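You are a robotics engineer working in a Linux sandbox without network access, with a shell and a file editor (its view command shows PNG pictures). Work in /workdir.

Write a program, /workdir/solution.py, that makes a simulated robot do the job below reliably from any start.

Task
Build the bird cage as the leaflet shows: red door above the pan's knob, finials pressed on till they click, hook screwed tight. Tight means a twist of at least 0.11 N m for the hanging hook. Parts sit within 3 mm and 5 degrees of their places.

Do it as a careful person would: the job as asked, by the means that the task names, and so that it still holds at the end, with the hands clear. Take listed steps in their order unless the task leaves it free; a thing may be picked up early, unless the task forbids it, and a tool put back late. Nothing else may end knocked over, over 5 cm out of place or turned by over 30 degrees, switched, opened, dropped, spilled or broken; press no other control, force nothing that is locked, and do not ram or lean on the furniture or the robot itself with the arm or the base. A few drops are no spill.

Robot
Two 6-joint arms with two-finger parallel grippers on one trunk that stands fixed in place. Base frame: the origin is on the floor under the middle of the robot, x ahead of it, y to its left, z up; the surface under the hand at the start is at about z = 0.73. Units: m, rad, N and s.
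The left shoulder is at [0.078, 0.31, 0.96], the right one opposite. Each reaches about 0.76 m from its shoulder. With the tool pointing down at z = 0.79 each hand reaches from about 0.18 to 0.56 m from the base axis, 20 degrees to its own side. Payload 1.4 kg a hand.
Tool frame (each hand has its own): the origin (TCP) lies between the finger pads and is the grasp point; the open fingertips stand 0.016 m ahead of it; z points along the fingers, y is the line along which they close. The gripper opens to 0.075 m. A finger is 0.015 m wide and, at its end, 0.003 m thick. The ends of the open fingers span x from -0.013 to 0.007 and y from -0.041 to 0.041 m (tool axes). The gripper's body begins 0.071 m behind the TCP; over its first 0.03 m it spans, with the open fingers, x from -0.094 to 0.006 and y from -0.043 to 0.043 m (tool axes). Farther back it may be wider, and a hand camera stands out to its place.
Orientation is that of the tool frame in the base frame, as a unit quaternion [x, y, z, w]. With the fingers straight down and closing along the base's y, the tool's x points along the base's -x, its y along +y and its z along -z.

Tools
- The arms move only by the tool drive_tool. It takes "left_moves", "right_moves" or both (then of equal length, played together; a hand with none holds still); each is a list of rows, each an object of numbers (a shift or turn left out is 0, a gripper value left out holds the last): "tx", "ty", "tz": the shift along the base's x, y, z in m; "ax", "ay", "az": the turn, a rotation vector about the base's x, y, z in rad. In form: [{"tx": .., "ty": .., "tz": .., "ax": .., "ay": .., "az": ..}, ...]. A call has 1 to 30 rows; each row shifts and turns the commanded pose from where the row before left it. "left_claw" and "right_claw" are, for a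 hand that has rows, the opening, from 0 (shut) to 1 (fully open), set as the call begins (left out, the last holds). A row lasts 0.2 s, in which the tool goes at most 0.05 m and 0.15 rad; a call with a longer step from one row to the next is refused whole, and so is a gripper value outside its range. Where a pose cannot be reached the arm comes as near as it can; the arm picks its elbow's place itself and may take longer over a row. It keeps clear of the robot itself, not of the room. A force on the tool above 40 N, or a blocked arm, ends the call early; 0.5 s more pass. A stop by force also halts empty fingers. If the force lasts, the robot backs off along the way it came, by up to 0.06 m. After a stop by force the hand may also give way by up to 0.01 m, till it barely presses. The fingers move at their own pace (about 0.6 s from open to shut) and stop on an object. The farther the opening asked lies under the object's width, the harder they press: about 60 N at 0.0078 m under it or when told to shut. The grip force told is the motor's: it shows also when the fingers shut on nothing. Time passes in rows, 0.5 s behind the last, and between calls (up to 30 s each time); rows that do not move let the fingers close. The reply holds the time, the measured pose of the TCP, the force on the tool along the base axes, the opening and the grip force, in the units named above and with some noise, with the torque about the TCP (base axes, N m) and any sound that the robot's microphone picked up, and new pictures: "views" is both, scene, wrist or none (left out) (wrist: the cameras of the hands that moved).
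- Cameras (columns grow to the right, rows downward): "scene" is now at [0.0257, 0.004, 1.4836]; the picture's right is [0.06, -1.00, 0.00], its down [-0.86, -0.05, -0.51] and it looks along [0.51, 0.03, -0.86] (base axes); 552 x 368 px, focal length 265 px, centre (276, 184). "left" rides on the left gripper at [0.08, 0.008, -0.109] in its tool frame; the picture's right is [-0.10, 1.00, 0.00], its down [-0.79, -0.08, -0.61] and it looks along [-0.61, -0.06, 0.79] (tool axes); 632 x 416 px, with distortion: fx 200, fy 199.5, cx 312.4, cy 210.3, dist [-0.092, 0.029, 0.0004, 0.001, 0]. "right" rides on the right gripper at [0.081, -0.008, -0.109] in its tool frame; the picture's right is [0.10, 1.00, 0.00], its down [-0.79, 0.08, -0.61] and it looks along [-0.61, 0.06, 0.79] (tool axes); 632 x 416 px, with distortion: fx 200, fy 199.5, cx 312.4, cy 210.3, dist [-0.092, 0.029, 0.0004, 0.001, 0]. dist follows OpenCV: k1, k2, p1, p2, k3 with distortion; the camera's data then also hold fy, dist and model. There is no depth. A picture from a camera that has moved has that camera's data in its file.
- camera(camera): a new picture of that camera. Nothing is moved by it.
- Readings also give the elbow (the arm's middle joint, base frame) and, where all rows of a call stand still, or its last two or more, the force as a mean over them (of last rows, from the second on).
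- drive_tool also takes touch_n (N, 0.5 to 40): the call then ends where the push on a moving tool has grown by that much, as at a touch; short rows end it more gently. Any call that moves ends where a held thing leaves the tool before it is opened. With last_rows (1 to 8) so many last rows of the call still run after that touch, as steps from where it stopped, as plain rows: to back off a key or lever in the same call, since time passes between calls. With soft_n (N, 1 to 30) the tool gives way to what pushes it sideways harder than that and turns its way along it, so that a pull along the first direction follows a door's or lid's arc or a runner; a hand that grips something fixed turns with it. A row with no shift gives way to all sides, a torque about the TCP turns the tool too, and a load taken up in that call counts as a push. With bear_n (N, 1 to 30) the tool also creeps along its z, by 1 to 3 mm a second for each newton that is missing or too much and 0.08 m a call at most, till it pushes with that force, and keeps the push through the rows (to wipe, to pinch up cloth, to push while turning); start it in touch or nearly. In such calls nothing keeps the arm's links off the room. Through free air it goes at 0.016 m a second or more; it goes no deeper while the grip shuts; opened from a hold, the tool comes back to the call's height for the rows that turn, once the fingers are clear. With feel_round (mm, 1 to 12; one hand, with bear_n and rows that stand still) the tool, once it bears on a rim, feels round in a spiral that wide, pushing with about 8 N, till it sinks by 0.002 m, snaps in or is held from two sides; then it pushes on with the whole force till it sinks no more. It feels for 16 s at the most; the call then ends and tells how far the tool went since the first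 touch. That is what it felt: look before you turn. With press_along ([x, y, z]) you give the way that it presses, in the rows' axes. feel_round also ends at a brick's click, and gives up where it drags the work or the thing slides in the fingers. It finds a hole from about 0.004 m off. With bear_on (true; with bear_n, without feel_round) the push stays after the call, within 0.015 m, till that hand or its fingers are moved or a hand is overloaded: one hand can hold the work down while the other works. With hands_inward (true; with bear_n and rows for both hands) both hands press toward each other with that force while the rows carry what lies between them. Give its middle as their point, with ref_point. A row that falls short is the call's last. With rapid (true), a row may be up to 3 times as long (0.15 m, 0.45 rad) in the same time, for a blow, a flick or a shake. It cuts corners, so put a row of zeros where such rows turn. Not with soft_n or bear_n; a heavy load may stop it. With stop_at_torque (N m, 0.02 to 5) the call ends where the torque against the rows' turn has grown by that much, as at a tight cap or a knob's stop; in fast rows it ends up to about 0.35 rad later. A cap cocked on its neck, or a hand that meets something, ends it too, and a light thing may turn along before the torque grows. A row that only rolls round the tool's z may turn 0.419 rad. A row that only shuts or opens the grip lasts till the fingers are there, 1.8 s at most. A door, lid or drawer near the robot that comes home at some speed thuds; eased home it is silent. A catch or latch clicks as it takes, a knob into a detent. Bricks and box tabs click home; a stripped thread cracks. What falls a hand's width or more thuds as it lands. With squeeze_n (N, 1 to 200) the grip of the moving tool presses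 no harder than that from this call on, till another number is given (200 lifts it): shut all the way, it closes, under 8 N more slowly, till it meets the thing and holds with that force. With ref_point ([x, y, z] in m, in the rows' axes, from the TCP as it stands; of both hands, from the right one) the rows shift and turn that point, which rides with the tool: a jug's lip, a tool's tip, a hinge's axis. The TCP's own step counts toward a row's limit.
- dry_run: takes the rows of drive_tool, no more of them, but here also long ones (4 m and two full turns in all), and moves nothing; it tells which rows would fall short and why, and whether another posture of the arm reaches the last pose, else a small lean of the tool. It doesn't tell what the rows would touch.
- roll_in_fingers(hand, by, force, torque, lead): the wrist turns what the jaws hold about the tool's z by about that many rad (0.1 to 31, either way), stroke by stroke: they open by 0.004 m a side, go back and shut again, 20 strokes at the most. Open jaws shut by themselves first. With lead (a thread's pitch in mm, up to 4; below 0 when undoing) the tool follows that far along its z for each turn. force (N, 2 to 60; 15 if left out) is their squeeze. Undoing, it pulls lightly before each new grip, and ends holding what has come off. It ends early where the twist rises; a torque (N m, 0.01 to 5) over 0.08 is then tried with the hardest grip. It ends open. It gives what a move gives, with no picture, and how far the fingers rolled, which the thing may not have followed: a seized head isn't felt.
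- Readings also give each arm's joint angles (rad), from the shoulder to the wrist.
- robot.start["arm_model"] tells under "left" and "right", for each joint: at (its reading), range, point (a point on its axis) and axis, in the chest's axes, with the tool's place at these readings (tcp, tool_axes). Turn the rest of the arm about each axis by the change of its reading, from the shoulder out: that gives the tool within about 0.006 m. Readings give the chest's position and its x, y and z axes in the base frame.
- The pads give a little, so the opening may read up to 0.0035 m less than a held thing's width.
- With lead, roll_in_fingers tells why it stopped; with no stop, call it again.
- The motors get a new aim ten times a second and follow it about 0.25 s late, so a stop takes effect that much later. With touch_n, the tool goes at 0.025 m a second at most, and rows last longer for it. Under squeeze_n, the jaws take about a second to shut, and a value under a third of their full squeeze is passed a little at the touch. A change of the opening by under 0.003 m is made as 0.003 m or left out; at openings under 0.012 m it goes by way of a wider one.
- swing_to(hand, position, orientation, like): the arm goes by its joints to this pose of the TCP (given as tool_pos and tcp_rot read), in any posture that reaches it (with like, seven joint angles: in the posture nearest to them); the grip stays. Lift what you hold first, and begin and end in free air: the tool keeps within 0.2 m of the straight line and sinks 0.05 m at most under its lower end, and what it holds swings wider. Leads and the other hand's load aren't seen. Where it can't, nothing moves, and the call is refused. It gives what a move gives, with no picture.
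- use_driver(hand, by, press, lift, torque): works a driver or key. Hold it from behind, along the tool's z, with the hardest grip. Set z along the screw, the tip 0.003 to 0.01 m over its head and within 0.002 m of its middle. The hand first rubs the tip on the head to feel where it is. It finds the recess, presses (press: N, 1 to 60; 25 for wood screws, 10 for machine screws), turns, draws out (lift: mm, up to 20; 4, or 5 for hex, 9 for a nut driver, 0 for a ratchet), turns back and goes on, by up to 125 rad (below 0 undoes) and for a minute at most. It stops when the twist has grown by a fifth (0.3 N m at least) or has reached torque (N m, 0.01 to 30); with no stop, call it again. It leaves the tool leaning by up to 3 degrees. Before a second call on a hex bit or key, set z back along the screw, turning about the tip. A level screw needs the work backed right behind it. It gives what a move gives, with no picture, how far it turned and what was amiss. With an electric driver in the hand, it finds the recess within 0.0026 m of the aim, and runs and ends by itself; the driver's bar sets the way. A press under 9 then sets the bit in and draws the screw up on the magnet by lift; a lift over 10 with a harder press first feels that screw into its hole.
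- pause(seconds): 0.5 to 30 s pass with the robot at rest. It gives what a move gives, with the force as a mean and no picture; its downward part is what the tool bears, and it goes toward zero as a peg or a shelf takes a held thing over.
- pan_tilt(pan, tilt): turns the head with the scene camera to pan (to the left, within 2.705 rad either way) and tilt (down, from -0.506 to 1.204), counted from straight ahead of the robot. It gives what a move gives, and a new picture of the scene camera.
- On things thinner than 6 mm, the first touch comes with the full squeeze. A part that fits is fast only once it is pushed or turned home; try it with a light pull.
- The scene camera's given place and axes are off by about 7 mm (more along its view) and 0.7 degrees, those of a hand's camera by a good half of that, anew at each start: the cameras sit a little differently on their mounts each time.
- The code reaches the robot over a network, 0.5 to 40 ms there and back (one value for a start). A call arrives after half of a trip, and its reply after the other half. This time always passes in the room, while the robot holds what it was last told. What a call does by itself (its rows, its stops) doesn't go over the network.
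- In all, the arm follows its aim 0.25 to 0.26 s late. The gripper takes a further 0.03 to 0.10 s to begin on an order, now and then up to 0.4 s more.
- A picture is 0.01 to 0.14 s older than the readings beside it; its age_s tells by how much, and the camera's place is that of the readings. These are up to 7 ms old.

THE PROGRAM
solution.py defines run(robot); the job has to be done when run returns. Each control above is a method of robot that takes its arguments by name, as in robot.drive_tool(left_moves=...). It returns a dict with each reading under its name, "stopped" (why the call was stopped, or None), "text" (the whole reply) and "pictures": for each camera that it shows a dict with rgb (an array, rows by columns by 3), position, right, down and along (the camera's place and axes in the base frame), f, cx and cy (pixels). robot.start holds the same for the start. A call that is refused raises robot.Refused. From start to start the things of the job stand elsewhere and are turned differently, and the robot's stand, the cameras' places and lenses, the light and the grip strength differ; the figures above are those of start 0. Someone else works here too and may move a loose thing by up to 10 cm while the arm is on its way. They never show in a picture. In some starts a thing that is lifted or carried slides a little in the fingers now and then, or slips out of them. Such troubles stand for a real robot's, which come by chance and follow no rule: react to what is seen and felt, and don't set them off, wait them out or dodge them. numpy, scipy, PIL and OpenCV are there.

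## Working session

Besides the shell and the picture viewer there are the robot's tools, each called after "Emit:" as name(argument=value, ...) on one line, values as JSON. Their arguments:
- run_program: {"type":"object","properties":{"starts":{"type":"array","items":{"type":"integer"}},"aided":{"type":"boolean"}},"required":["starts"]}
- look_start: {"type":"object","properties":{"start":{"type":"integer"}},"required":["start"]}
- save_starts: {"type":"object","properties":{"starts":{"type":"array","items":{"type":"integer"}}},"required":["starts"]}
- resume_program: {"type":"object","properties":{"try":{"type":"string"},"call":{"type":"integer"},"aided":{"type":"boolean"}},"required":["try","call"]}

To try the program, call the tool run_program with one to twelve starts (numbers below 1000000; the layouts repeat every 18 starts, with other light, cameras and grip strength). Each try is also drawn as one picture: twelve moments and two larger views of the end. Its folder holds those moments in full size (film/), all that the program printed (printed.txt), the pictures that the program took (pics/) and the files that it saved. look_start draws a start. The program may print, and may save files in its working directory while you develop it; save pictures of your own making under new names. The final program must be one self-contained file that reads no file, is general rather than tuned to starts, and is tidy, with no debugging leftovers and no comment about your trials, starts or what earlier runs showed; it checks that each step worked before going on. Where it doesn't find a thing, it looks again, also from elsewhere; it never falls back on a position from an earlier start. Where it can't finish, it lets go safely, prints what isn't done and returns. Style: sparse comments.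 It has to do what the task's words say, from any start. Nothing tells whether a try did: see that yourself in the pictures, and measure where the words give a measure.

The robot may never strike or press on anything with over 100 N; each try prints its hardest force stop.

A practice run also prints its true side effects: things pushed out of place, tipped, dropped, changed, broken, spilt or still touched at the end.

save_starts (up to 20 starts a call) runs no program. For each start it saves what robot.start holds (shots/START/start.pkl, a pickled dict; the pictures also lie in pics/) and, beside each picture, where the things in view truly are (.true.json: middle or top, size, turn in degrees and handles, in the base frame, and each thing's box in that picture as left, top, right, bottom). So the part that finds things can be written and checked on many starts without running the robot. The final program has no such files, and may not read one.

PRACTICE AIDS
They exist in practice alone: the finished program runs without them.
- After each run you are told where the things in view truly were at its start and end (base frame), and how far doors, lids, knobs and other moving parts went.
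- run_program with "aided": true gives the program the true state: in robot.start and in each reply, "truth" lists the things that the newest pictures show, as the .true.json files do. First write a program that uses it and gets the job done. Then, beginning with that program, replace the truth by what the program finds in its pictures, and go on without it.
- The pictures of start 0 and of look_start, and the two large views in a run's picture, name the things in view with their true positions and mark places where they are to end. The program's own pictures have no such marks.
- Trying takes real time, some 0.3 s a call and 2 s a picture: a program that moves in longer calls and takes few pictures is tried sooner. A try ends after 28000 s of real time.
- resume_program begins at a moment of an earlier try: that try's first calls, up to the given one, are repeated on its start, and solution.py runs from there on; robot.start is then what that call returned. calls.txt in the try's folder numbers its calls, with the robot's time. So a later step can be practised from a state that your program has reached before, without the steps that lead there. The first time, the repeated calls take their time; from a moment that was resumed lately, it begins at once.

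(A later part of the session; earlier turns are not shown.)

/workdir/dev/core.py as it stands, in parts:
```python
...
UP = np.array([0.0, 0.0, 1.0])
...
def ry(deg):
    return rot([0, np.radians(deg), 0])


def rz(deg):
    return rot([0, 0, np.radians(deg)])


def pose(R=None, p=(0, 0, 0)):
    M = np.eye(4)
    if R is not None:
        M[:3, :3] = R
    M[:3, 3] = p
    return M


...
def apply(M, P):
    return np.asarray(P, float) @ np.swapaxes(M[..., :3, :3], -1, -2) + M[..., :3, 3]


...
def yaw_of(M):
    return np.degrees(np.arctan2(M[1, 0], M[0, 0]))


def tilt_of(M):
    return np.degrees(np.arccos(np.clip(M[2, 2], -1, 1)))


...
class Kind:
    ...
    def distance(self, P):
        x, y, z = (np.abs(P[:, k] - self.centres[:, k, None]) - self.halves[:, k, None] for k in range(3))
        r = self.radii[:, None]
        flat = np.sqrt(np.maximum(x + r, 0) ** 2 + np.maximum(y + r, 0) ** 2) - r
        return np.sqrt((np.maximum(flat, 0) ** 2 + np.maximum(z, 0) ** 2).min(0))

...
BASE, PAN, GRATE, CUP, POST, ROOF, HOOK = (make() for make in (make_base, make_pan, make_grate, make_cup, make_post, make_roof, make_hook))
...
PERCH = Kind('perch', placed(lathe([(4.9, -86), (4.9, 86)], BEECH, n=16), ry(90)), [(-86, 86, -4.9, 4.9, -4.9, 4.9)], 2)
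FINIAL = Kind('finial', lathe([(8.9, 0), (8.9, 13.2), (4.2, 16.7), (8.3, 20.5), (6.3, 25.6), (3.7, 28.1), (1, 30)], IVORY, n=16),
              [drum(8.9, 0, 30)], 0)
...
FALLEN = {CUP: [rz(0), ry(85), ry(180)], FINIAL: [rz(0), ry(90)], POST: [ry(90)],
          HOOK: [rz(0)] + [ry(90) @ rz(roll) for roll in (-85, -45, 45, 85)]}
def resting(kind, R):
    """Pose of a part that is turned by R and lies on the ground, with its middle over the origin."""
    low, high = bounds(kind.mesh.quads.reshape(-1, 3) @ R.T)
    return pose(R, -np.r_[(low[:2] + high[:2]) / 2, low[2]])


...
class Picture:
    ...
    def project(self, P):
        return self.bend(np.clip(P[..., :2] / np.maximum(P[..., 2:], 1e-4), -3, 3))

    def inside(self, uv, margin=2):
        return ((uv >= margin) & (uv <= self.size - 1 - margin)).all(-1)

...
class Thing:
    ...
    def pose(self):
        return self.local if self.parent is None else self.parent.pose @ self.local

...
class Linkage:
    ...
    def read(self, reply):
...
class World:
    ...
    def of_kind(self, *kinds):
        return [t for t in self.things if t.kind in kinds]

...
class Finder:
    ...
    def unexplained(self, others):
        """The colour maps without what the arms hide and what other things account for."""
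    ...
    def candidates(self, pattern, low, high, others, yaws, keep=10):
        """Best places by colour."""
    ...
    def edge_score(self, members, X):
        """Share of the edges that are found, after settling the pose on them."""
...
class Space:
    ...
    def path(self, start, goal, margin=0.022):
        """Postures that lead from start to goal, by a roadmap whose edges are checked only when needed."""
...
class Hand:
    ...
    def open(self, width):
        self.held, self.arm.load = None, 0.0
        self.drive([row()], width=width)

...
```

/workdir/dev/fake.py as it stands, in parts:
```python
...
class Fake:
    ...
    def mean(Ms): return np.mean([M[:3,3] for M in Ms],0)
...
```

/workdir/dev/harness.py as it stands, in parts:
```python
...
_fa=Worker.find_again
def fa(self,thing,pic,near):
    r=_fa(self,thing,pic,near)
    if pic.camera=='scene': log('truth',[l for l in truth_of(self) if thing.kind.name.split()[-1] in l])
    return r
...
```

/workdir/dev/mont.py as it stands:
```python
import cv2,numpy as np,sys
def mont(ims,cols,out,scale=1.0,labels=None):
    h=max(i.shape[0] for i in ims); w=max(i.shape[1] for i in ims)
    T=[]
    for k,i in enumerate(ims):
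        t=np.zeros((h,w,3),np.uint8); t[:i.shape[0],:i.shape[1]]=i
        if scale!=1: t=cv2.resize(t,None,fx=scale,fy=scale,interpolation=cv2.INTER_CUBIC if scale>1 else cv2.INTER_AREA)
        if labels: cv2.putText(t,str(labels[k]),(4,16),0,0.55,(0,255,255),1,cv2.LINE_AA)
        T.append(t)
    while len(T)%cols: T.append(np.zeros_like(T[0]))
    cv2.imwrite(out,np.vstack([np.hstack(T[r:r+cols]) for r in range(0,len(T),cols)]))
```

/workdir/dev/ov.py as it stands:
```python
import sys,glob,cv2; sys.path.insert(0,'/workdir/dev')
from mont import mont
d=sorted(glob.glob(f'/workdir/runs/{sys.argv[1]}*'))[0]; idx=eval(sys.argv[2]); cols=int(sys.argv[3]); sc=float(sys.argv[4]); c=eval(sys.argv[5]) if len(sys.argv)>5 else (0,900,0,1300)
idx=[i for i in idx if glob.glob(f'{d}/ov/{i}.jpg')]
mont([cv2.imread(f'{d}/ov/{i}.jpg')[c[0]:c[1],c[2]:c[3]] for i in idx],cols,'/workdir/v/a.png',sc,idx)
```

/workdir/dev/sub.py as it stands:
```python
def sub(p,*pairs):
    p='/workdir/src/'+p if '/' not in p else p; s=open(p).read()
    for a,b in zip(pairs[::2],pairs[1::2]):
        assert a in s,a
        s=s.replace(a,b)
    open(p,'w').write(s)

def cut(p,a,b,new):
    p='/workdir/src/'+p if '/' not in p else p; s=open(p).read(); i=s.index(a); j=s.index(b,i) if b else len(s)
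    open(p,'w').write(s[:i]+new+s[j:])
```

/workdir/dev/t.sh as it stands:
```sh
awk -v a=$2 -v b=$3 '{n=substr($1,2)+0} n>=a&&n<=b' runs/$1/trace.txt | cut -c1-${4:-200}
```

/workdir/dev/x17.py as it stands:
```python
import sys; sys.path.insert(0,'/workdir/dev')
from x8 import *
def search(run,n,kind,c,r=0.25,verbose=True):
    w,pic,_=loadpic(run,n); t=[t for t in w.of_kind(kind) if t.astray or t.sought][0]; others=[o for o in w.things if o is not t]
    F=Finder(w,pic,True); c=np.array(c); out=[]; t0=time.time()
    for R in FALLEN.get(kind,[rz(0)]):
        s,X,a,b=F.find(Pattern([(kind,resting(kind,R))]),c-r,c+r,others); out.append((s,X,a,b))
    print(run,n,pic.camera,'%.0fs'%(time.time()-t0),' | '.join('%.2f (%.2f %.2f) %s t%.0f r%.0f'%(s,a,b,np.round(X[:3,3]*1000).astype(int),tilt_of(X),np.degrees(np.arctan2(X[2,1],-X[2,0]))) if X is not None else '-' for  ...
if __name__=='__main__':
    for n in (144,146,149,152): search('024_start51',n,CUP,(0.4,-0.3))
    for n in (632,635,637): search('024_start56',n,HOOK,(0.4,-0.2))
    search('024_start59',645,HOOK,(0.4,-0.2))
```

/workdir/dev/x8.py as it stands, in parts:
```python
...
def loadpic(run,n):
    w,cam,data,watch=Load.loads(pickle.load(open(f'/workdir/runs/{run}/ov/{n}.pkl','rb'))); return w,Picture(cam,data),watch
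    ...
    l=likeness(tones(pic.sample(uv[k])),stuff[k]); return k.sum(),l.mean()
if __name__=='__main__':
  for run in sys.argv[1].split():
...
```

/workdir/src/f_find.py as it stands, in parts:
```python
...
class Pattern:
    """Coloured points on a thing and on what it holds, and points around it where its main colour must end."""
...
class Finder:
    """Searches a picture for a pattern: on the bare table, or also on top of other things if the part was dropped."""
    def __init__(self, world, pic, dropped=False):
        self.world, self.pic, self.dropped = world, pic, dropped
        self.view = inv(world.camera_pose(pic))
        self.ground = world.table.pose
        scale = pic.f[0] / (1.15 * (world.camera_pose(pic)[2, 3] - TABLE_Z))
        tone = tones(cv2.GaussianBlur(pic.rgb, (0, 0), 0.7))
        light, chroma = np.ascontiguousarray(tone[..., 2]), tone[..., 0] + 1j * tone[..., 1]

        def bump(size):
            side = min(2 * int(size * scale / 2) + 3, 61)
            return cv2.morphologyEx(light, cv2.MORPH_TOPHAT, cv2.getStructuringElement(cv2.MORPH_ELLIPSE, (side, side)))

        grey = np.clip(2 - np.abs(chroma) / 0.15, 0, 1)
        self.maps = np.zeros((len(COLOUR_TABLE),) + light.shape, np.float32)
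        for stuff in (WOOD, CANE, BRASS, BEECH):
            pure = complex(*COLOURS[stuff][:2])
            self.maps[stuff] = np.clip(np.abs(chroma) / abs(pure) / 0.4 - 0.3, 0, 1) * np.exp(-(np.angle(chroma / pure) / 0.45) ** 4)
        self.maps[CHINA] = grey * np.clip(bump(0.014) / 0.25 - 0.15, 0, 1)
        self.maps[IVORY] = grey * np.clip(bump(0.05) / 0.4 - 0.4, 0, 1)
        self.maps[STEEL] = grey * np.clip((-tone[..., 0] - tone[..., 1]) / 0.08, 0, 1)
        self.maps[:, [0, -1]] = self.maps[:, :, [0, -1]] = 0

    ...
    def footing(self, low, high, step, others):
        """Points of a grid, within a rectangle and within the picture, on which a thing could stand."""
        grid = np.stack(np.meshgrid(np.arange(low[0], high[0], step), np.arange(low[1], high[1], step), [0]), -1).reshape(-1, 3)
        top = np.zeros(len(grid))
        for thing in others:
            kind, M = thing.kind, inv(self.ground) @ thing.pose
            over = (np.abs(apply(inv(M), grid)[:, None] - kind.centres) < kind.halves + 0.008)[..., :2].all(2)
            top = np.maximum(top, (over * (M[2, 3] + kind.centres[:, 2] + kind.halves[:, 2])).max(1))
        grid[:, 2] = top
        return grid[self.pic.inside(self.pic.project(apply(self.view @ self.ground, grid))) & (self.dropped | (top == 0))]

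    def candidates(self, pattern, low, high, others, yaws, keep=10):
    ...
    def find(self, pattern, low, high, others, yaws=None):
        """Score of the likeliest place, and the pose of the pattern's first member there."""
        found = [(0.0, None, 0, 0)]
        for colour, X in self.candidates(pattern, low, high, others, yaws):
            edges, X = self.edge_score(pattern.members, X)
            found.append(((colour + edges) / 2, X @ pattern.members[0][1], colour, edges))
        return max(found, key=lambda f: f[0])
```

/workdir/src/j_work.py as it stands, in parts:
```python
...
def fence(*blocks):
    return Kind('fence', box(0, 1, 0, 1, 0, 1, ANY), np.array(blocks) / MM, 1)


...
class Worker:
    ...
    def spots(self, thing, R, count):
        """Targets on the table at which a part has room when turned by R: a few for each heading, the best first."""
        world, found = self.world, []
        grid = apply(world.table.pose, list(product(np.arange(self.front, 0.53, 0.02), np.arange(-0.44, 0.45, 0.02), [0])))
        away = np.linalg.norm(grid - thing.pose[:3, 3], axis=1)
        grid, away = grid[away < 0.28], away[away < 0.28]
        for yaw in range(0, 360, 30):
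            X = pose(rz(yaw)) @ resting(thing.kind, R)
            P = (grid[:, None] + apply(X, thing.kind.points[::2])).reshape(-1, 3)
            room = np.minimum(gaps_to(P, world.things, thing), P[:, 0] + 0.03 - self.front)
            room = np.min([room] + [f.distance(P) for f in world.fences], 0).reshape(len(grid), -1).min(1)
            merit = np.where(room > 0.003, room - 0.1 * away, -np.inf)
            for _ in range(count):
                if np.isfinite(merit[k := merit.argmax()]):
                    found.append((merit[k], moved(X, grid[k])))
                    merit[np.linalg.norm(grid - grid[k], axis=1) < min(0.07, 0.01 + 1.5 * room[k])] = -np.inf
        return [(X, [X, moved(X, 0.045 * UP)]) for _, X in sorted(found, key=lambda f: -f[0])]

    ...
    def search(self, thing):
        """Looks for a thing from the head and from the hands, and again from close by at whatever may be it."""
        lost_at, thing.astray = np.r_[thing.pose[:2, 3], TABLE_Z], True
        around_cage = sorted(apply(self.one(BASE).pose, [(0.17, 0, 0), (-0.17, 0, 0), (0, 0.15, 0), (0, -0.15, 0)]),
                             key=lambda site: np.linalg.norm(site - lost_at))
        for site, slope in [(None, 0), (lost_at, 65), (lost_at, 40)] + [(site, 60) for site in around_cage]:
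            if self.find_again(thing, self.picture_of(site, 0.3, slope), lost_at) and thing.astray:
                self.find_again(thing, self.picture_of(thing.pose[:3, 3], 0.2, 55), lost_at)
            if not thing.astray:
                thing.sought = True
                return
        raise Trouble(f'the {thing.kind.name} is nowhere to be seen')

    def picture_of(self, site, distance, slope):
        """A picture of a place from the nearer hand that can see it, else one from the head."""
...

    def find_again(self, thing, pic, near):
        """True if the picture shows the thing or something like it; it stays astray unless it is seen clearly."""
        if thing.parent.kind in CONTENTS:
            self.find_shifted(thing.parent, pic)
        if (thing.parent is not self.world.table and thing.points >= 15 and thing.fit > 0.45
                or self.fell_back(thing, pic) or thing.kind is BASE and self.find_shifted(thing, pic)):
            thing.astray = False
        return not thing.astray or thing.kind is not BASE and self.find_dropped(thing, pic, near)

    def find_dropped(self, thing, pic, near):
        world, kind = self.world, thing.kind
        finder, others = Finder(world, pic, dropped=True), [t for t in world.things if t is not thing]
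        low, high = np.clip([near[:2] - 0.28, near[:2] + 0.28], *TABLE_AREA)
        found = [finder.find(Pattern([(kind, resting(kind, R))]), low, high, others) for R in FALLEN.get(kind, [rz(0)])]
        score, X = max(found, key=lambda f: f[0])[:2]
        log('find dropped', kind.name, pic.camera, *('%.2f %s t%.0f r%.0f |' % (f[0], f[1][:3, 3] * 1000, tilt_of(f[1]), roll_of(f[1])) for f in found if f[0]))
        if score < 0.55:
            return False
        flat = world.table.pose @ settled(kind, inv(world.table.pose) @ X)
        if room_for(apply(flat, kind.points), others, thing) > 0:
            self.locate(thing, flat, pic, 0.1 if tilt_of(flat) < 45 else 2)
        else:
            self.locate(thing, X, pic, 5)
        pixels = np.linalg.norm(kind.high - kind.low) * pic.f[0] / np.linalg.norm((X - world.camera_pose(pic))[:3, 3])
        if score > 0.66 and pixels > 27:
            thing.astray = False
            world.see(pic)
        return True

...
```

View /workdir/v/a.png

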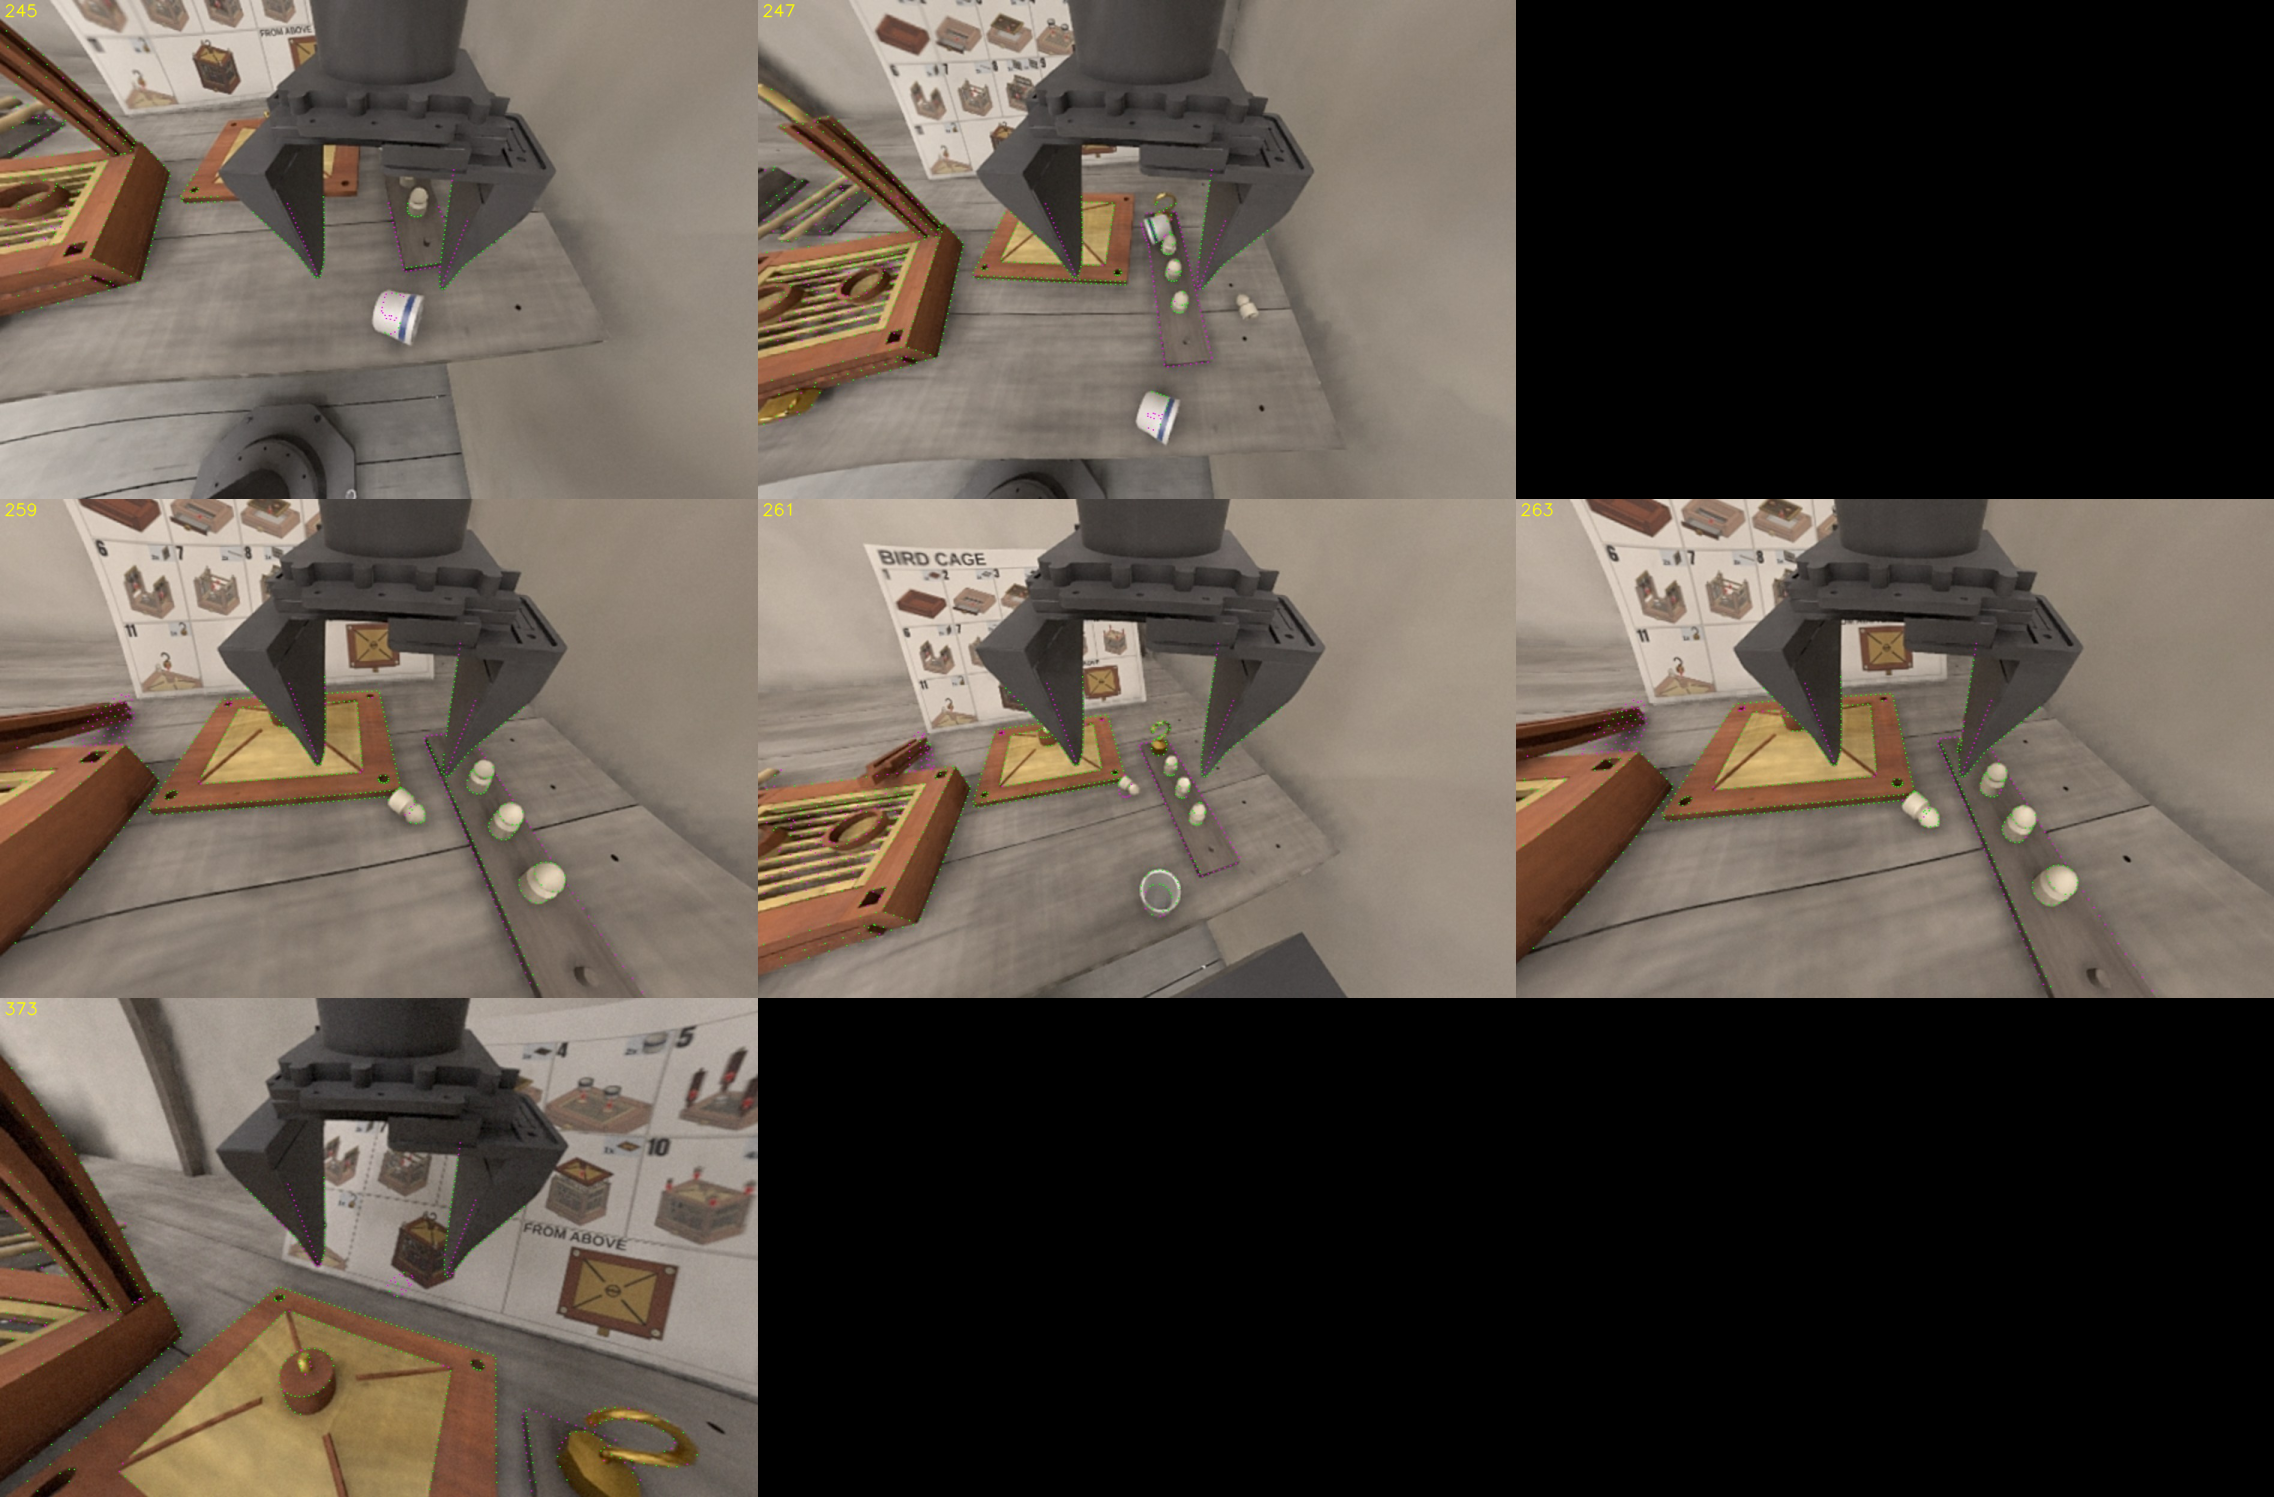

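```bash
cd /workdir; python3 - <<'E'
import sys,re; sys.path.insert(0,'dev')
from sub import *
sub('f_find.py','''        grid[:, 2] = top
        return grid[self.pic.inside(self.pic.project(apply(self.view @ self.ground, grid))) & (self.dropped | (top == 0))]
''','''        grid = np.r_[grid, (grid + top[:, None] * UP)[top > 0]] if self.dropped else grid[top == 0]
        P = apply(self.ground, grid)
        usable = [self.pic.inside(self.pic.project(apply(self.view, P)))] + [fence.distance(P) > 0 for fence in self.world.fences[2:]]
        return grid[np.all(usable, 0)]
''')
sub('j_work.py','''            if self.find_again(thing, self.picture_of(site, 0.3, slope), lost_at) and thing.astray:
                self.find_again(thing, self.picture_of(thing.pose[:3, 3], 0.2, 55), lost_at)
''','''            if self.find_again(thing, self.picture_of(site, 0.3, slope), lost_at, 0.28) and thing.astray:
                middle = apply(thing.pose, thing.kind.points).mean(0)
                self.find_again(thing, self.picture_of(middle, 0.2, 55), middle, 0.04)
''','def find_again(self, thing, pic, near):','def find_again(self, thing, pic, near, reach):',
'self.find_dropped(thing, pic, near)','self.find_dropped(thing, pic, near, reach)','def find_dropped(self, thing, pic, near):','def find_dropped(self, thing, pic, near, reach):',
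'near[:2] - 0.28, near[:2] + 0.28','near[:2] - reach, near[:2] + reach',
'''        found = [finder.find(Pattern([(kind, resting(kind, R))]), low, high, others) for R in FALLEN.get(kind, [rz(0)])]
''','''        rests = FALLEN.get(kind, [rz(0)])
        if kind in (POST, PERCH):
            rests = [ry(lean) @ rests[0] for lean in (0, -12, 12)]
        found = [finder.find(Pattern([(kind, resting(kind, R))]), low, high, others) for R in rests]
''','if score > 0.66 and pixels > 27:','if score > (0.66 if reach < 0.1 else 0.8) and pixels > 27:',
'''        grid, away = grid[away < 0.28], away[away < 0.28]
''','''        handy = (away < 0.28) & (cdist(grid[:, :2], [hand.arm.chain.foot[:2] for hand in self.hands.values()]).min(1) > 0.21)
        grid, away = grid[handy], away[handy]
''')
s=open('dev/harness.py').read().replace('def fa(self,thing,pic,near):\n    r=_fa(self,thing,pic,near)','def fa(self,thing,pic,*a):\n    r=_fa(self,thing,pic,*a)'); open('dev/harness.py','w').write(s)
E
python3 dev/build.py
cat > dev/x23.py <<'E'
from x8 import *
def search(run,n,kind,c,r):
    w,pic,_=loadpic(run,n); t=[t for t in w.of_kind(kind) if t.parent is w.table and t.home and not t.seated][0]; others=[o for o in w.things if o is not t]
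    F=Finder(w,pic,True); c=np.array(c); out=[]; t0=time.time(); rests=FALLEN.get(kind,[rz(0)])
    if kind in (POST, PERCH): rests = [ry(lean) @ rests[0] for lean in (0, -12, 12)]
    for R in rests:
        s,X,a,b=F.find(Pattern([(kind,resting(kind,R))]),c-r,c+r,others); out.append((s,X,a,b))
    print(run,n,pic.camera,'%.0fs'%(time.time()-t0),' | '.join('%.2f (%.2f %.2f) %s t%.0f y%.0f'%(s,a,b,np.round(X[:3,3]*1000).astype(int),tilt_of(X),np.degrees(np.arctan2(X[1,2],X[0,2]))) if X is not None else '-' for s,X,a,b in out),flush=True)
if __name__=='__main__':
    for n in (259,263): search('025_start62',n,FINIAL,(0.365,-0.402),.04)
    search('025_start67',329,FINIAL,(0.36,-0.22),.04)
    search('025_start62',234,POST,(0.32,-0.06),.28)
    search('025_start64',235,POST,(0.4,0.1),.28)
    search('025_start65',250,POST,(0.4,0.1),.28)
    search('025_start63',326,FINIAL,(0.41,-0.45),.28)
    search('025_start69',132,CUP,(0.41,-0.3),.28)
    search('025_start60',131,CUP,(0.515,-0.35),.04)
    search('025_start62',132,CUP,(0.36,-0.42),.04)
    search('025_start62',192,CUP,(0.29,-0.43),.04)
E
OMP_NUM_THREADS=1 python3 dev/x23.py; grep "truth" runs/025_start6[24]/trace.txt | grep post | cut -c1-260 | head -4; grep "find dropped\|TROUBLE" runs/025_start65/trace.txt | grep post | cut -c1-120
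```

```text
025_start62 259 right 1s 0.63 (0.84 0.42) [ 359 -405  731] t2 y61 | 0.68 (0.89 0.48) [ 347 -417  738] t86 y35
025_start62 263 right 1s 0.62 (0.85 0.40) [ 361 -402  731] t1 y47 | 0.74 (0.89 0.59) [ 352 -420  740] t90 y53
025_start67 329 right 1s 0.63 (0.77 0.49) [ 361 -218  730] t3 y-25 | 0.55 (0.90 0.19) [ 316 -255  745] t90 y7
025_start62 234 scene 2s 0.68 (0.66 0.71) [ 366 -114  740] t90 y2 | 0.61 (0.64 0.59) [ 552 -106  735] t78 y-177 | 0.70 (0.66 0.74) [ 337 -103  819] t100 y0
025_start64 235 scene 2s 0.76 (0.70 0.81) [386 186 736] t90 y-84 | 0.77 (0.73 0.80) [388 184 731] t78 y-89 | 0.73 (0.71 0.74) [368 180 771] t102 y-78
025_start65 250 scene 2s 0.63 (0.67 0.59) [169 208 744] t91 y-33 | 0.64 (0.69 0.59) [168 210 738] t78 y-37 | 0.63 (0.68 0.59) [163 197 780] t103 y-29
025_start63 326 scene 3s 0.42 (0.83 0.00) [ 458 -399  726] t1 y-0 | 0.95 (0.93 0.98) [ 474 -401  735] t89 y-161
025_start69 132 scene 5s 0.63 (0.59 0.67) [ 273 -225  726] t0 y175 | 0.74 (0.90 0.57) [ 296 -226  741] t85 y177 | 0.77 (0.89 0.65) [ 283 -225  756] t179 y-117
025_start60 131 right 1s 0.50 (0.62 0.38) [ 541 -391  727] t3 y137 | 0.73 (0.93 0.54) [ 518 -355  752] t89 y113 | 0.68 (0.87 0.48) [ 518 -349  757] t177 y-92
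025_start62 132 right 1s 0.55 (0.67 0.44) [ 363 -424  730] t1 y-162 | 0.81 (0.92 0.69) [ 359 -437  746] t87 y48 | 0.71 (0.93 0.49) [ 362 -430  761] t179 y126
025_start62 192 right 1s 0.60 (0.79 0.41) [ 282 -423  731] t2 y86 | 0.88 (0.91 0.86) [ 295 -441  747] t89 y125 | 0.76 (0.92 0.61) [ 288 -429  760] t178 y169
runs/025_start62/trace.txt:[234] truth ['grooved post [263, 268, 832] [0.022, 0.022, 0.193]', 'grooved post [264, 216, 832] [0.022, 0.022, 0.193]', 'grooved post [265, 164, 832] [0.022, 0.022, 0.193]', 'grooved post [448, -101, 788] [0.022, 0.022, 0.193]']
runs/025_start62/trace.txt:[239] truth ['grooved post [263, 268, 832] [0.022, 0.022, 0.193]', 'grooved post [264, 216, 832] [0.022, 0.022, 0.193]', 'grooved post [265, 164, 832] [0.022, 0.022, 0.193]', 'grooved post [496, -108, 770] [0.022, 0.022, 0.193]']
runs/025_start64/trace.txt:[235] truth ['grooved post [297, 298, 832] [0.022, 0.022, 0.193]', 'grooved post [299, 246, 832] [0.022, 0.022, 0.193]', 'grooved post [302, 194, 832] [0.022, 0.022, 0.193]', 'grooved post [385, 76, 771] [0.022, 0.022, 0.193]']
runs/025_start64/trace.txt:[240] truth ['grooved post [297, 298, 832] [0.022, 0.022, 0.193]', 'grooved post [299, 246, 832] [0.022, 0.022, 0.193]', 'grooved post [302, 194, 832] [0.022, 0.022, 0.193]', 'grooved post [385, 76, 771] [0.022, 0.022, 0.193]']
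[248] TROUBLE the post slipped out
[250] find dropped post scene 0.63 [169.2 208.  744.6] t91 r0 |
[252] find dropped post right 0.80 [286.9 138.7 746.1] t91 r-2 |
[287] TROUBLE the post cannot be set down
[315] TROUBLE the post cannot be set down
[343] TROUBLE the post cannot be set down
[347] TROUBLE the post slipped out
```

```bash
cd /workdir; cat > dev/x24.py <<'E'
from x8 import *
tiles=[]
for run,n,ref in (('025_start62',259,261),('025_start67',329,331)):
    w,pic,_=loadpic(run,n); t=[t for t in w.of_kind(FINIAL) if t.parent is w.table and t.home and not t.seated][0]; others=[o for o in w.things if o is not t]
    print(t.pose[:3,3]*1000,np.degrees(np.arctan2(t.pose[1,2],t.pose[0,2])),tilt_of(t.pose))
    F=Finder(w,pic,True); pat=Pattern([(FINIAL,resting(FINIAL,ry(90)))]); c=apply(t.pose,FINIAL.points).mean(0); m=F.unexplained(others)
    for s,X in F.candidates(pat,c[:2]-.04,c[:2]+.04,others,None):
        e,Y=F.edge_score(pat.members,X); print('  %.2f %.2f'%(s,e),X[:3,3]*1000,round(yaw_of(X)),Y[:3,3]*1000,round(yaw_of(Y)))
    u,v=pic.project(apply(F.view,c[None]))[0].astype(int); crop=lambda im:cv2.resize(im[max(v-50,0):v+50,u-50:u+50],(400,400),interpolation=cv2.INTER_NEAREST)
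    tiles.append(np.hstack([crop(pic.raw[:,:,::-1]),crop(np.repeat((m[IVORY]*255).astype(np.uint8)[...,None],3,2))]))
cv2.imwrite('/workdir/v/a.png',np.hstack(tiles))
E
OMP_NUM_THREADS=1 python3 dev/x24.py
```

```text
[ 370.8 -401.   739.4] -153.4924823313801 89.59601510572337
  0.91 0.24 [ 327.9 -413.1  731. ] 89 [ 330.2 -412.8  731.1] 90
  0.90 0.09 [ 327.1 -417.2  731. ] 77 [ 329.9 -419.8  731.2] 81
  0.89 0.46 [ 361.6 -408.1  730.8] 36 [ 361.9 -411.5  731. ] 37
  0.89 0.16 [ 396.6 -436.4  730.6] -3 [ 395.9 -439.2  730.7] -3
  0.89 0.13 [ 391.9 -436.7  730.6] -162 [ 393.8 -438.4  731. ] -162
  0.89 0.23 [ 328.9 -415.7  731. ] 104 [ 328.8 -415.4  731.1] 102
  0.89 0.09 [ 394.  -429.4  730.6] 59 [ 392.1 -431.3  730.5] 59
  0.88 0.10 [ 395.5 -437.2  730.6] -33 [ 396.5 -438.9  730.8] -33
  0.88 0.54 [ 361.5 -409.6  730.8] 21 [ 361.8 -408.8  731. ] 22
  0.88 0.17 [ 389.4 -438.7  730.6] 180 [ 388.7 -439.3  730.6] 180
[ 357.9 -229.1  738.2] 90.41058451316422 89.99567542899123
  0.93 0.11 [ 326.  -256.2  736.6] -128 [ 324.4 -257.   736.5] -128
  0.93 0.16 [ 332.1 -251.6  736.5] -3 [ 330.3 -250.1  736.6] -4
  0.92 0.13 [ 320.6 -258.5  736.6] -115 [ 318.8 -257.1  736.6] -114
  0.91 0.16 [ 327.3 -257.4  736.6] -154 [ 326.2 -252.3  736.5] -153
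  0.91 0.09 [ 338.9 -252.4  729.6] -16 [ 337.2 -251.2  729.5] -17
  0.91 0.10 [ 322.1 -257.7  736.6] -103 [ 322.9 -256.4  736.8] -103
  0.90 0.17 [ 326.8 -254.2  736.6] -140 [ 325.6 -253.5  736.6] -142
  0.90 0.13 [ 329.9 -249.   736.6] 27 [ 329.9 -248.9  736.6] 27
  0.90 0.16 [ 329.2 -254.7  736.6] -167 [ 326.9 -252.8  736.4] -167
  0.90 0.19 [ 339.4 -255.   729.6] 10 [ 333.9 -253.8  729.3] 9
```

View /workdir/v/a.png

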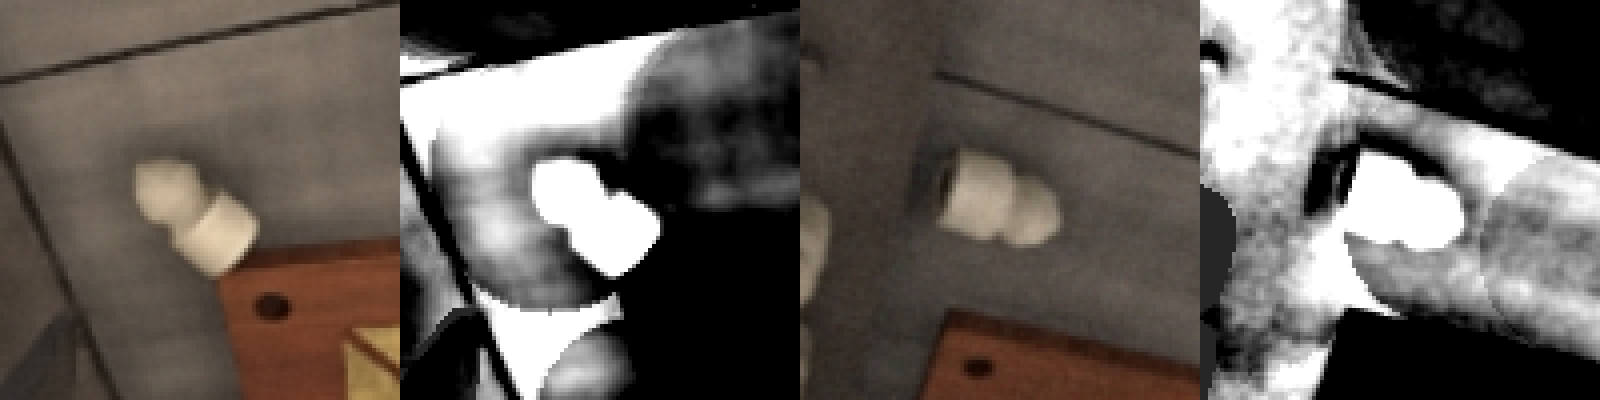

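```bash
cd /workdir; python3 - <<'E'
import sys,re; sys.path.insert(0,'dev')
from sub import *
sub('f_find.py','''        self.maps[IVORY] = grey * np.clip(bump(0.05) / 0.4 - 0.4, 0, 1)
''','''        around = cv2.medianBlur(np.clip(128 + 64 * light, 0, 255).astype(np.uint8), min(2 * int(0.05 * scale) + 3, 91)) / 64 - 2
        self.maps[IVORY] = grey * np.clip(np.minimum(bump(0.05), light - around) / 0.3 - 0.4, 0, 1)
''')
E
export OMP_NUM_THREADS=1; python3 dev/x24.py | grep -v "^  0.[0-6]" | head -14;  python3 dev/x23.py | grep -v "234\|235\|250"; python3 dev/x17.py
```

```text
[ 370.8 -401.   739.4] -153.4924823313801 89.59601510572337
  0.95 0.87 [ 357.1 -411.4  730.8] -153 [ 358.3 -411.6  730.5] -152
  0.93 0.54 [ 359.4 -407.6  730.8] 29 [ 361.5 -408.1  731.1] 25
  0.92 0.89 [ 357.4 -412.   730.8] -140 [ 359.  -411.3  730.5] -145
  0.91 0.51 [ 361.2 -407.9  730.8] 13 [ 361.6 -408.9  731.1] 16
  0.90 0.52 [ 354.4 -409.3  730.8] -170 [ 356.3 -410.   731. ] -166
  0.90 0.46 [ 361.7 -408.   730.8] 47 [ 361.1 -410.6  730.9] 48
  0.90 0.33 [ 361.4 -408.1  730.8] 0 [ 362.2 -407.9  730.8] 0
  0.87 0.53 [ 358.6 -405.1  730.8] 60 [ 360.5 -409.9  731.1] 57
  0.87 0.44 [ 356.5 -409.3  730.8] -126 [ 357.5 -409.7  730.6] -128
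  0.84 0.43 [ 358.5 -404.1  730.8] 72 [ 359.8 -408.8  731. ] 69
[ 357.9 -229.1  738.2] 90.41058451316422 89.99567542899123
  0.94 0.70 [ 357.5 -211.5  729.4] 90 [ 358.5 -214.3  728.9] 89
  0.91 0.34 [ 351.8 -218.6  729.5] -119 [ 352.4 -219.6  729.4] -121
025_start62 259 right 1s 0.65 (0.88 0.41) [ 359 -405  731] t2 y63 | 0.92 (0.95 0.89) [ 372 -404  739] t89 y-149
025_start62 263 right 1s 0.65 (0.91 0.39) [ 361 -402  731] t1 y66 | 0.95 (0.98 0.92) [ 373 -403  739] t88 y-153
025_start67 329 right 1s 0.59 (0.31 0.87) [ 386 -261  730] t2 y-34 | 0.84 (0.91 0.77) [ 360 -230  737] t88 y97
025_start63 326 scene 3s 0.47 (0.93 0.00) [ 666 -515  723] t1 y-0 | 0.96 (0.93 0.98) [ 474 -402  735] t89 y-162
025_start69 132 scene 5s 0.63 (0.59 0.67) [ 273 -225  726] t0 y175 | 0.75 (0.88 0.61) [ 294 -231  741] t85 y164 | 0.78 (0.93 0.64) [ 283 -225  756] t180 y-146
025_start60 131 right 1s 0.50 (0.62 0.38) [ 541 -391  727] t3 y137 | 0.73 (0.97 0.50) [ 522 -355  744] t89 y111 | 0.74 (0.97 0.50) [ 518 -348  757] t177 y-65
025_start62 132 right 1s 0.55 (0.67 0.44) [ 363 -424  730] t1 y-162 | 0.94 (0.99 0.89) [ 357 -438  748] t90 y38 | 0.74 (0.99 0.48) [ 362 -430  761] t177 y157
025_start62 192 right 1s 0.60 (0.79 0.41) [ 282 -423  731] t2 y86 | 0.92 (0.99 0.86) [ 295 -441  747] t89 y125 | 0.79 (0.95 0.63) [ 288 -429  760] t178 y154
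024_start51 144 scene 4s 0.51 (0.58 0.44) [ 646 -425  728] t1 r-34 | 0.75 (0.98 0.52) [ 376 -253  744] t85 r-0 | 0.82 (1.02 0.61) [ 386 -265  759] t180 r-23
024_start51 146 right 4s 0.52 (0.69 0.35) [ 643 -438  728] t1 r1 | 0.71 (0.97 0.46) [ 667 -242  743] t83 r-1 | 0.86 (1.03 0.70) [ 386 -267  759] t179 r-123
024_start51 149 left 4s 0.47 (0.57 0.37) [ 520 -407  728] t1 r-27 | 0.75 (1.00 0.50) [ 390 -281  746] t87 r1 | 0.83 (1.02 0.64) [ 389 -269  760] t178 r-88
024_start51 152 right 4s 0.66 (0.85 0.47) [ 636 -422  730] t3 r27 | 0.71 (0.99 0.44) [ 376 -266  746] t85 r0 | 0.86 (1.03 0.68) [ 387 -267  760] t177 r-48
024_start56 632 right 7s 0.62 (0.85 0.39) [ 412 -170  729] t2 r-59 | 0.78 (0.88 0.69) [ 417 -167  742] t92 r-85 | 0.70 (0.80 0.60) [ 416 -167  743] t92 r-47 | 0.80 (0.88 0.72) [ 417 -167  743] t92 r49 | 0.84 (0.86 0.82) [ 417 -167  742] t91 r84
024_start56 635 right 6s 0.59 (0.86 0.32) [ 414 -169  729] t1 r-84 | 0.75 (0.90 0.61) [ 417 -166  743] t92 r-85 | 0.71 (0.83 0.59) [ 416 -166  743] t92 r-47 | 0.79 (0.89 0.69) [ 417 -167  744] t93 r50 | 0.77 (0.87 0.67) [ 417 -166  743] t92 r83
024_start56 637 scene 7s 0.61 (0.65 0.57) [ 408 -174  729] t1 r-50 | 0.63 (0.65 0.60) [ 408 -182  742] t90 r-84 | 0.62 (0.60 0.64) [ 416 -169  742] t90 r-45 | 0.61 (0.65 0.57) [ 414 -167  742] t90 r44 | 0.61 (0.59 0.63) [ 412 -182  742] t90 r86
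024_start59 645 scene 6s 0.75 (0.71 0.79) [ 404 -268  728] t1 r167 | 0.76 (0.70 0.82) [ 403 -275  741] t90 r-84 | 0.77 (0.65 0.88) [ 409 -263  741] t89 r-46 | 0.72 (0.71 0.74) [ 409 -262  741] t90 r45 | 0.76 (0.63 0.90) [ 409 -261  741] t90 r84
```

View /workdir/v/a.png

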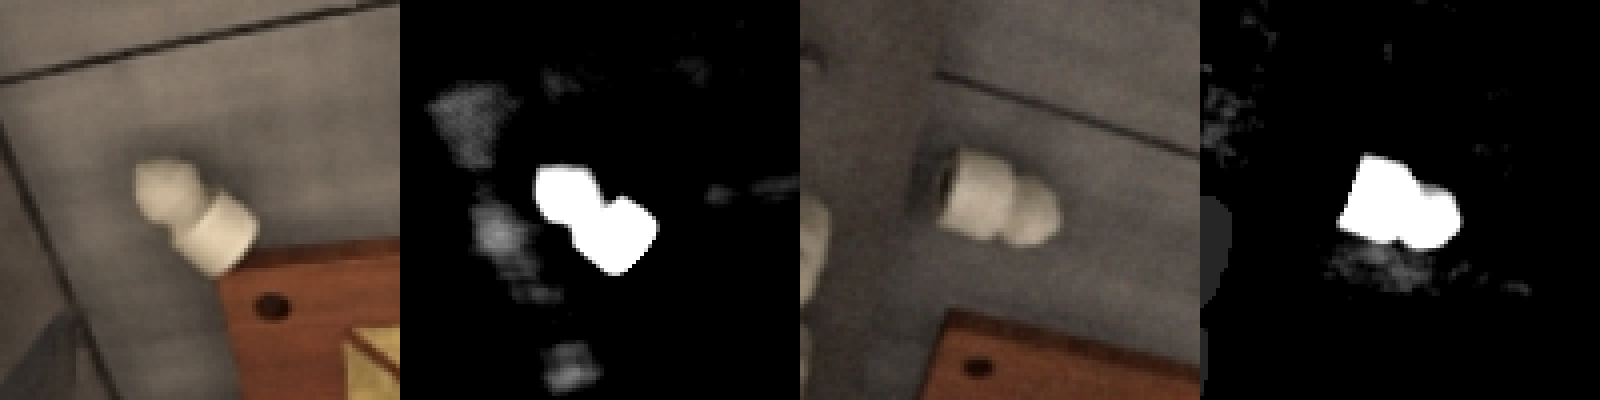

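```bash
cd /workdir; bash dev/t.sh 025_start60 304 322 150; bash dev/t.sh 025_start65 253 272 150; python3 dev/ov.py 025_start60 "[314,318]" 2 0.7; cp v/a.png /tmp/1.png; python3 dev/ov.py 025_start65 "[257,263,267]" 3 0.467;  python3 -c "
import cv2,numpy as np
a,b=[cv2.imread(f) for f in ('/tmp/1.png','v/a.png')]; b=cv2.resize(b,(a.shape[1],b.shape[0]))
cv2.imwrite('v/a.png',np.vstack([a,b]))"
```

```text
[304] see right inn 0.3 0.06
[304] guess finial right 0.0 [0. 0. 0. 0. 0. 0.]
[304] find dropped finial right 0.78 [ 344.7 -250.8  727.5] t2 r104 | 0.94 [ 356.2 -251.   735.9] t89 r0 |
[304] see right inn 0.1 0.01
[305] pan_tilt r 0 {'pan': 0.0, 'tilt': 1.05} t 610.3 F [-0.5, 0.1, 0.6] w 75.0
[305] fit finial right -0.33 tilt 60 [0. 0. 8.] 116.19648415418389
[306] drive_tool r 6 {'right_claw': 0.45} t 612.6 F [0.2, 0.0, -0.8] w 33.5
[307] see right inn 0.3 0.09 finial:1.00/20 [-0.   0.1  0.  -0.   0.3  0. ]
[307] expect finial 20 1.00
[308] drive_tool r 3  t 613.9 F [-0.1, -0.4, 0.3] w 33.5
[309] see right inn 0.6 0.28 finial:0.86/31 [ 0.1  0.  -0.1 -0.1  0.8  0.1]
[310] drive_tool r 5  t 615.7 F [-0.1, 0.4, 0.2] w 33.5
[311] drive_tool r 1 {'squeeze_n': 200, 'right_claw': 0.0} t 616.6 F [-0.4, -0.8, -0.4] w 16.4
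[312] drive_tool r 6  t 618.3 F [1.0, -0.2, -0.2] w 16.4
[313] see right inn 0.4 0.19 finial:0.48/28 [ 0.3 -0.   0.4  0.   0.3 -0. ]
[314] drive_tool r 28  t 624.7 F [0.3, 0.2, 0.8] w 16.4
[315] see right inn 1.8 0.38 finial:0.59/29 [-0.  -0.   0.2  0.   0.3 -0. ]
[316] drive_tool r 9 {'touch_n': 5} t 627.5 F [0.3, 1.2, 0.1] w 16.4 stopped in row 9 (right hand): the force on the tool changed by as much as was as
[317] drive_tool r 4  t 628.9 F [-3.9, 0.7, 11.8] w 16.4
[318] drive_tool r 6  t 630.6 F [0.6, -0.9, -0.3] w 16.4
[319] see right inn 0.5 0.11 finial:0.57/31 [-0.1 -0.  -0.1  0.   0.3 -0. ]
[320] drive_tool r 8 {'touch_n': 5} t 633.2 F [-0.4, -0.3, 0.7] w 16.4 stopped in row 8 (right hand): the force on the tool changed by as much as was 
[321] drive_tool r 4  t 634.5 F [-1.3, 0.6, 11.5] w 16.4
[322] drive_tool r 6  t 636.2 F [0.7, -0.5, -0.8] w 16.4
[253] pan_tilt r 0 {'pan': 0.0, 'tilt': 1.05} t 449.4 F [-0.4, -0.3, 0.2] w 75.2
[253] fit post left -0.29 tilt 115 [ 0.  0. 75.] 117.10795151175788
[254] drive_tool r 25  t 457.1 F [0.1, 0.1, 0.2] w 75.2
[255] drive_tool l 18 {'left_claw': 0.5} t 461.2 F [0.0, 0.2, 0.4] w 37.6
[256] see left inn 2.2 0.68 post:0.95/164 [-0.1 -0.1 -0.8  0.1  0.3  0.3]
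[256] expect post 164 0.95
[257] drive_tool l 3  t 462.7 F [0.2, -0.3, -0.3] w 37.6
[258] see left inn 0.2 0.08 post:0.97/180 [-0.  -0.1 -0.  -0.   0.2  0.2]
[259] drive_tool l 6  t 464.7 F [2.9, 0.8, 12.6] w 37.6
[260] drive_tool l 1 {'squeeze_n': 200, 'left_claw': 0.0} t 465.6 F [0.5, 0.6, 12.7] w 20.4
[261] drive_tool l 9  t 467.9 F [0.2, -0.1, -0.7] w 20.4
[262] slide post left 133 0.69 24.7 -> 0.81 35.0 [-0.7 -0.   2.9  0.1 -5.9 -0.1]
[262] see left inn 0.3 0.08 post:0.74/140 [-5.6 -0.3 -1.2 -0.2  5.6  0.1]
[263] drive_tool l 3  t 470.1 F [-0.4, 0.7, -0.3] w 20.4
[264] slide post left 124 0.74 29.6 -> 0.85 40.2 [-2.7 -0.2  4.5  0.1 -3.5  0.1]
[264] see left inn 0.7 0.15 post:0.74/139 [-0.3  0.1 -0.1  0.   0.9  0.1]
[265] drive_tool l 8 {'touch_n': 5} t 473.3 F [-0.8, 0.7, 2.4] w 20.4
[266] drive_tool l 4  t 474.6 F [-2.2, 1.1, 7.6] w 20.4
[267] drive_tool l 6  t 476.3 F [0.9, -1.0, -0.3] w 20.4
[268] see left inn 0.4 0.17 post:0.79/141 [-0.5 -0.   0.2  0.  -0.1  0. ]
[269] drive_tool l 8 {'touch_n': 5} t 479.4 F [0.3, -0.5, 0.0] w 20.4 stopped in row 8 (left hand): the force on the tool changed by as much as was as
[270] drive_tool l 5  t 480.9 F [-2.3, 0.1, 7.4] w 20.4
[271] drive_tool l 6  t 482.6 F [-0.1, -0.8, -0.9] w 20.4
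[272] see left inn 0.6 0.20 post:0.79/141 [-0.2 -0.  -0.   0.  -0.1 -0. ]Traceback (most recent call last):
  File "/workdir/dev/ov.py", line 5, in <module>
    mont([cv2.imread(f'{d}/ov/{i}.jpg')[c[0]:c[1],c[2]:c[3]] for i in idx],cols,'/workdir/v/a.png',sc,idx)
    ~~~~^^^^^^^^^^^^^^^^^^^^^^^^^^^^^^^^^^^^^^^^^^^^^^^^^^^^^^^^^^^^^^^^^^^^^^^^^^^^^^^^^^^^^^^^^^^^^^^^^^
  File "/workdir/dev/mont.py", line 3, in mont
    h=max(i.shape[0] for i in ims); w=max(i.shape[1] for i in ims)
ValueError: max() iterable argument is empty
Traceback (most recent call last):
  File "/workdir/dev/ov.py", line 5, in <module>
    mont([cv2.imread(f'{d}/ov/{i}.jpg')[c[0]:c[1],c[2]:c[3]] for i in idx],cols,'/workdir/v/a.png',sc,idx)
    ~~~~^^^^^^^^^^^^^^^^^^^^^^^^^^^^^^^^^^^^^^^^^^^^^^^^^^^^^^^^^^^^^^^^^^^^^^^^^^^^^^^^^^^^^^^^^^^^^^^^^^
  File "/workdir/dev/mont.py", line 3, in mont
    h=max(i.shape[0] for i in ims); w=max(i.shape[1] for i in ims)
ValueError: max() iterable argument is empty
```

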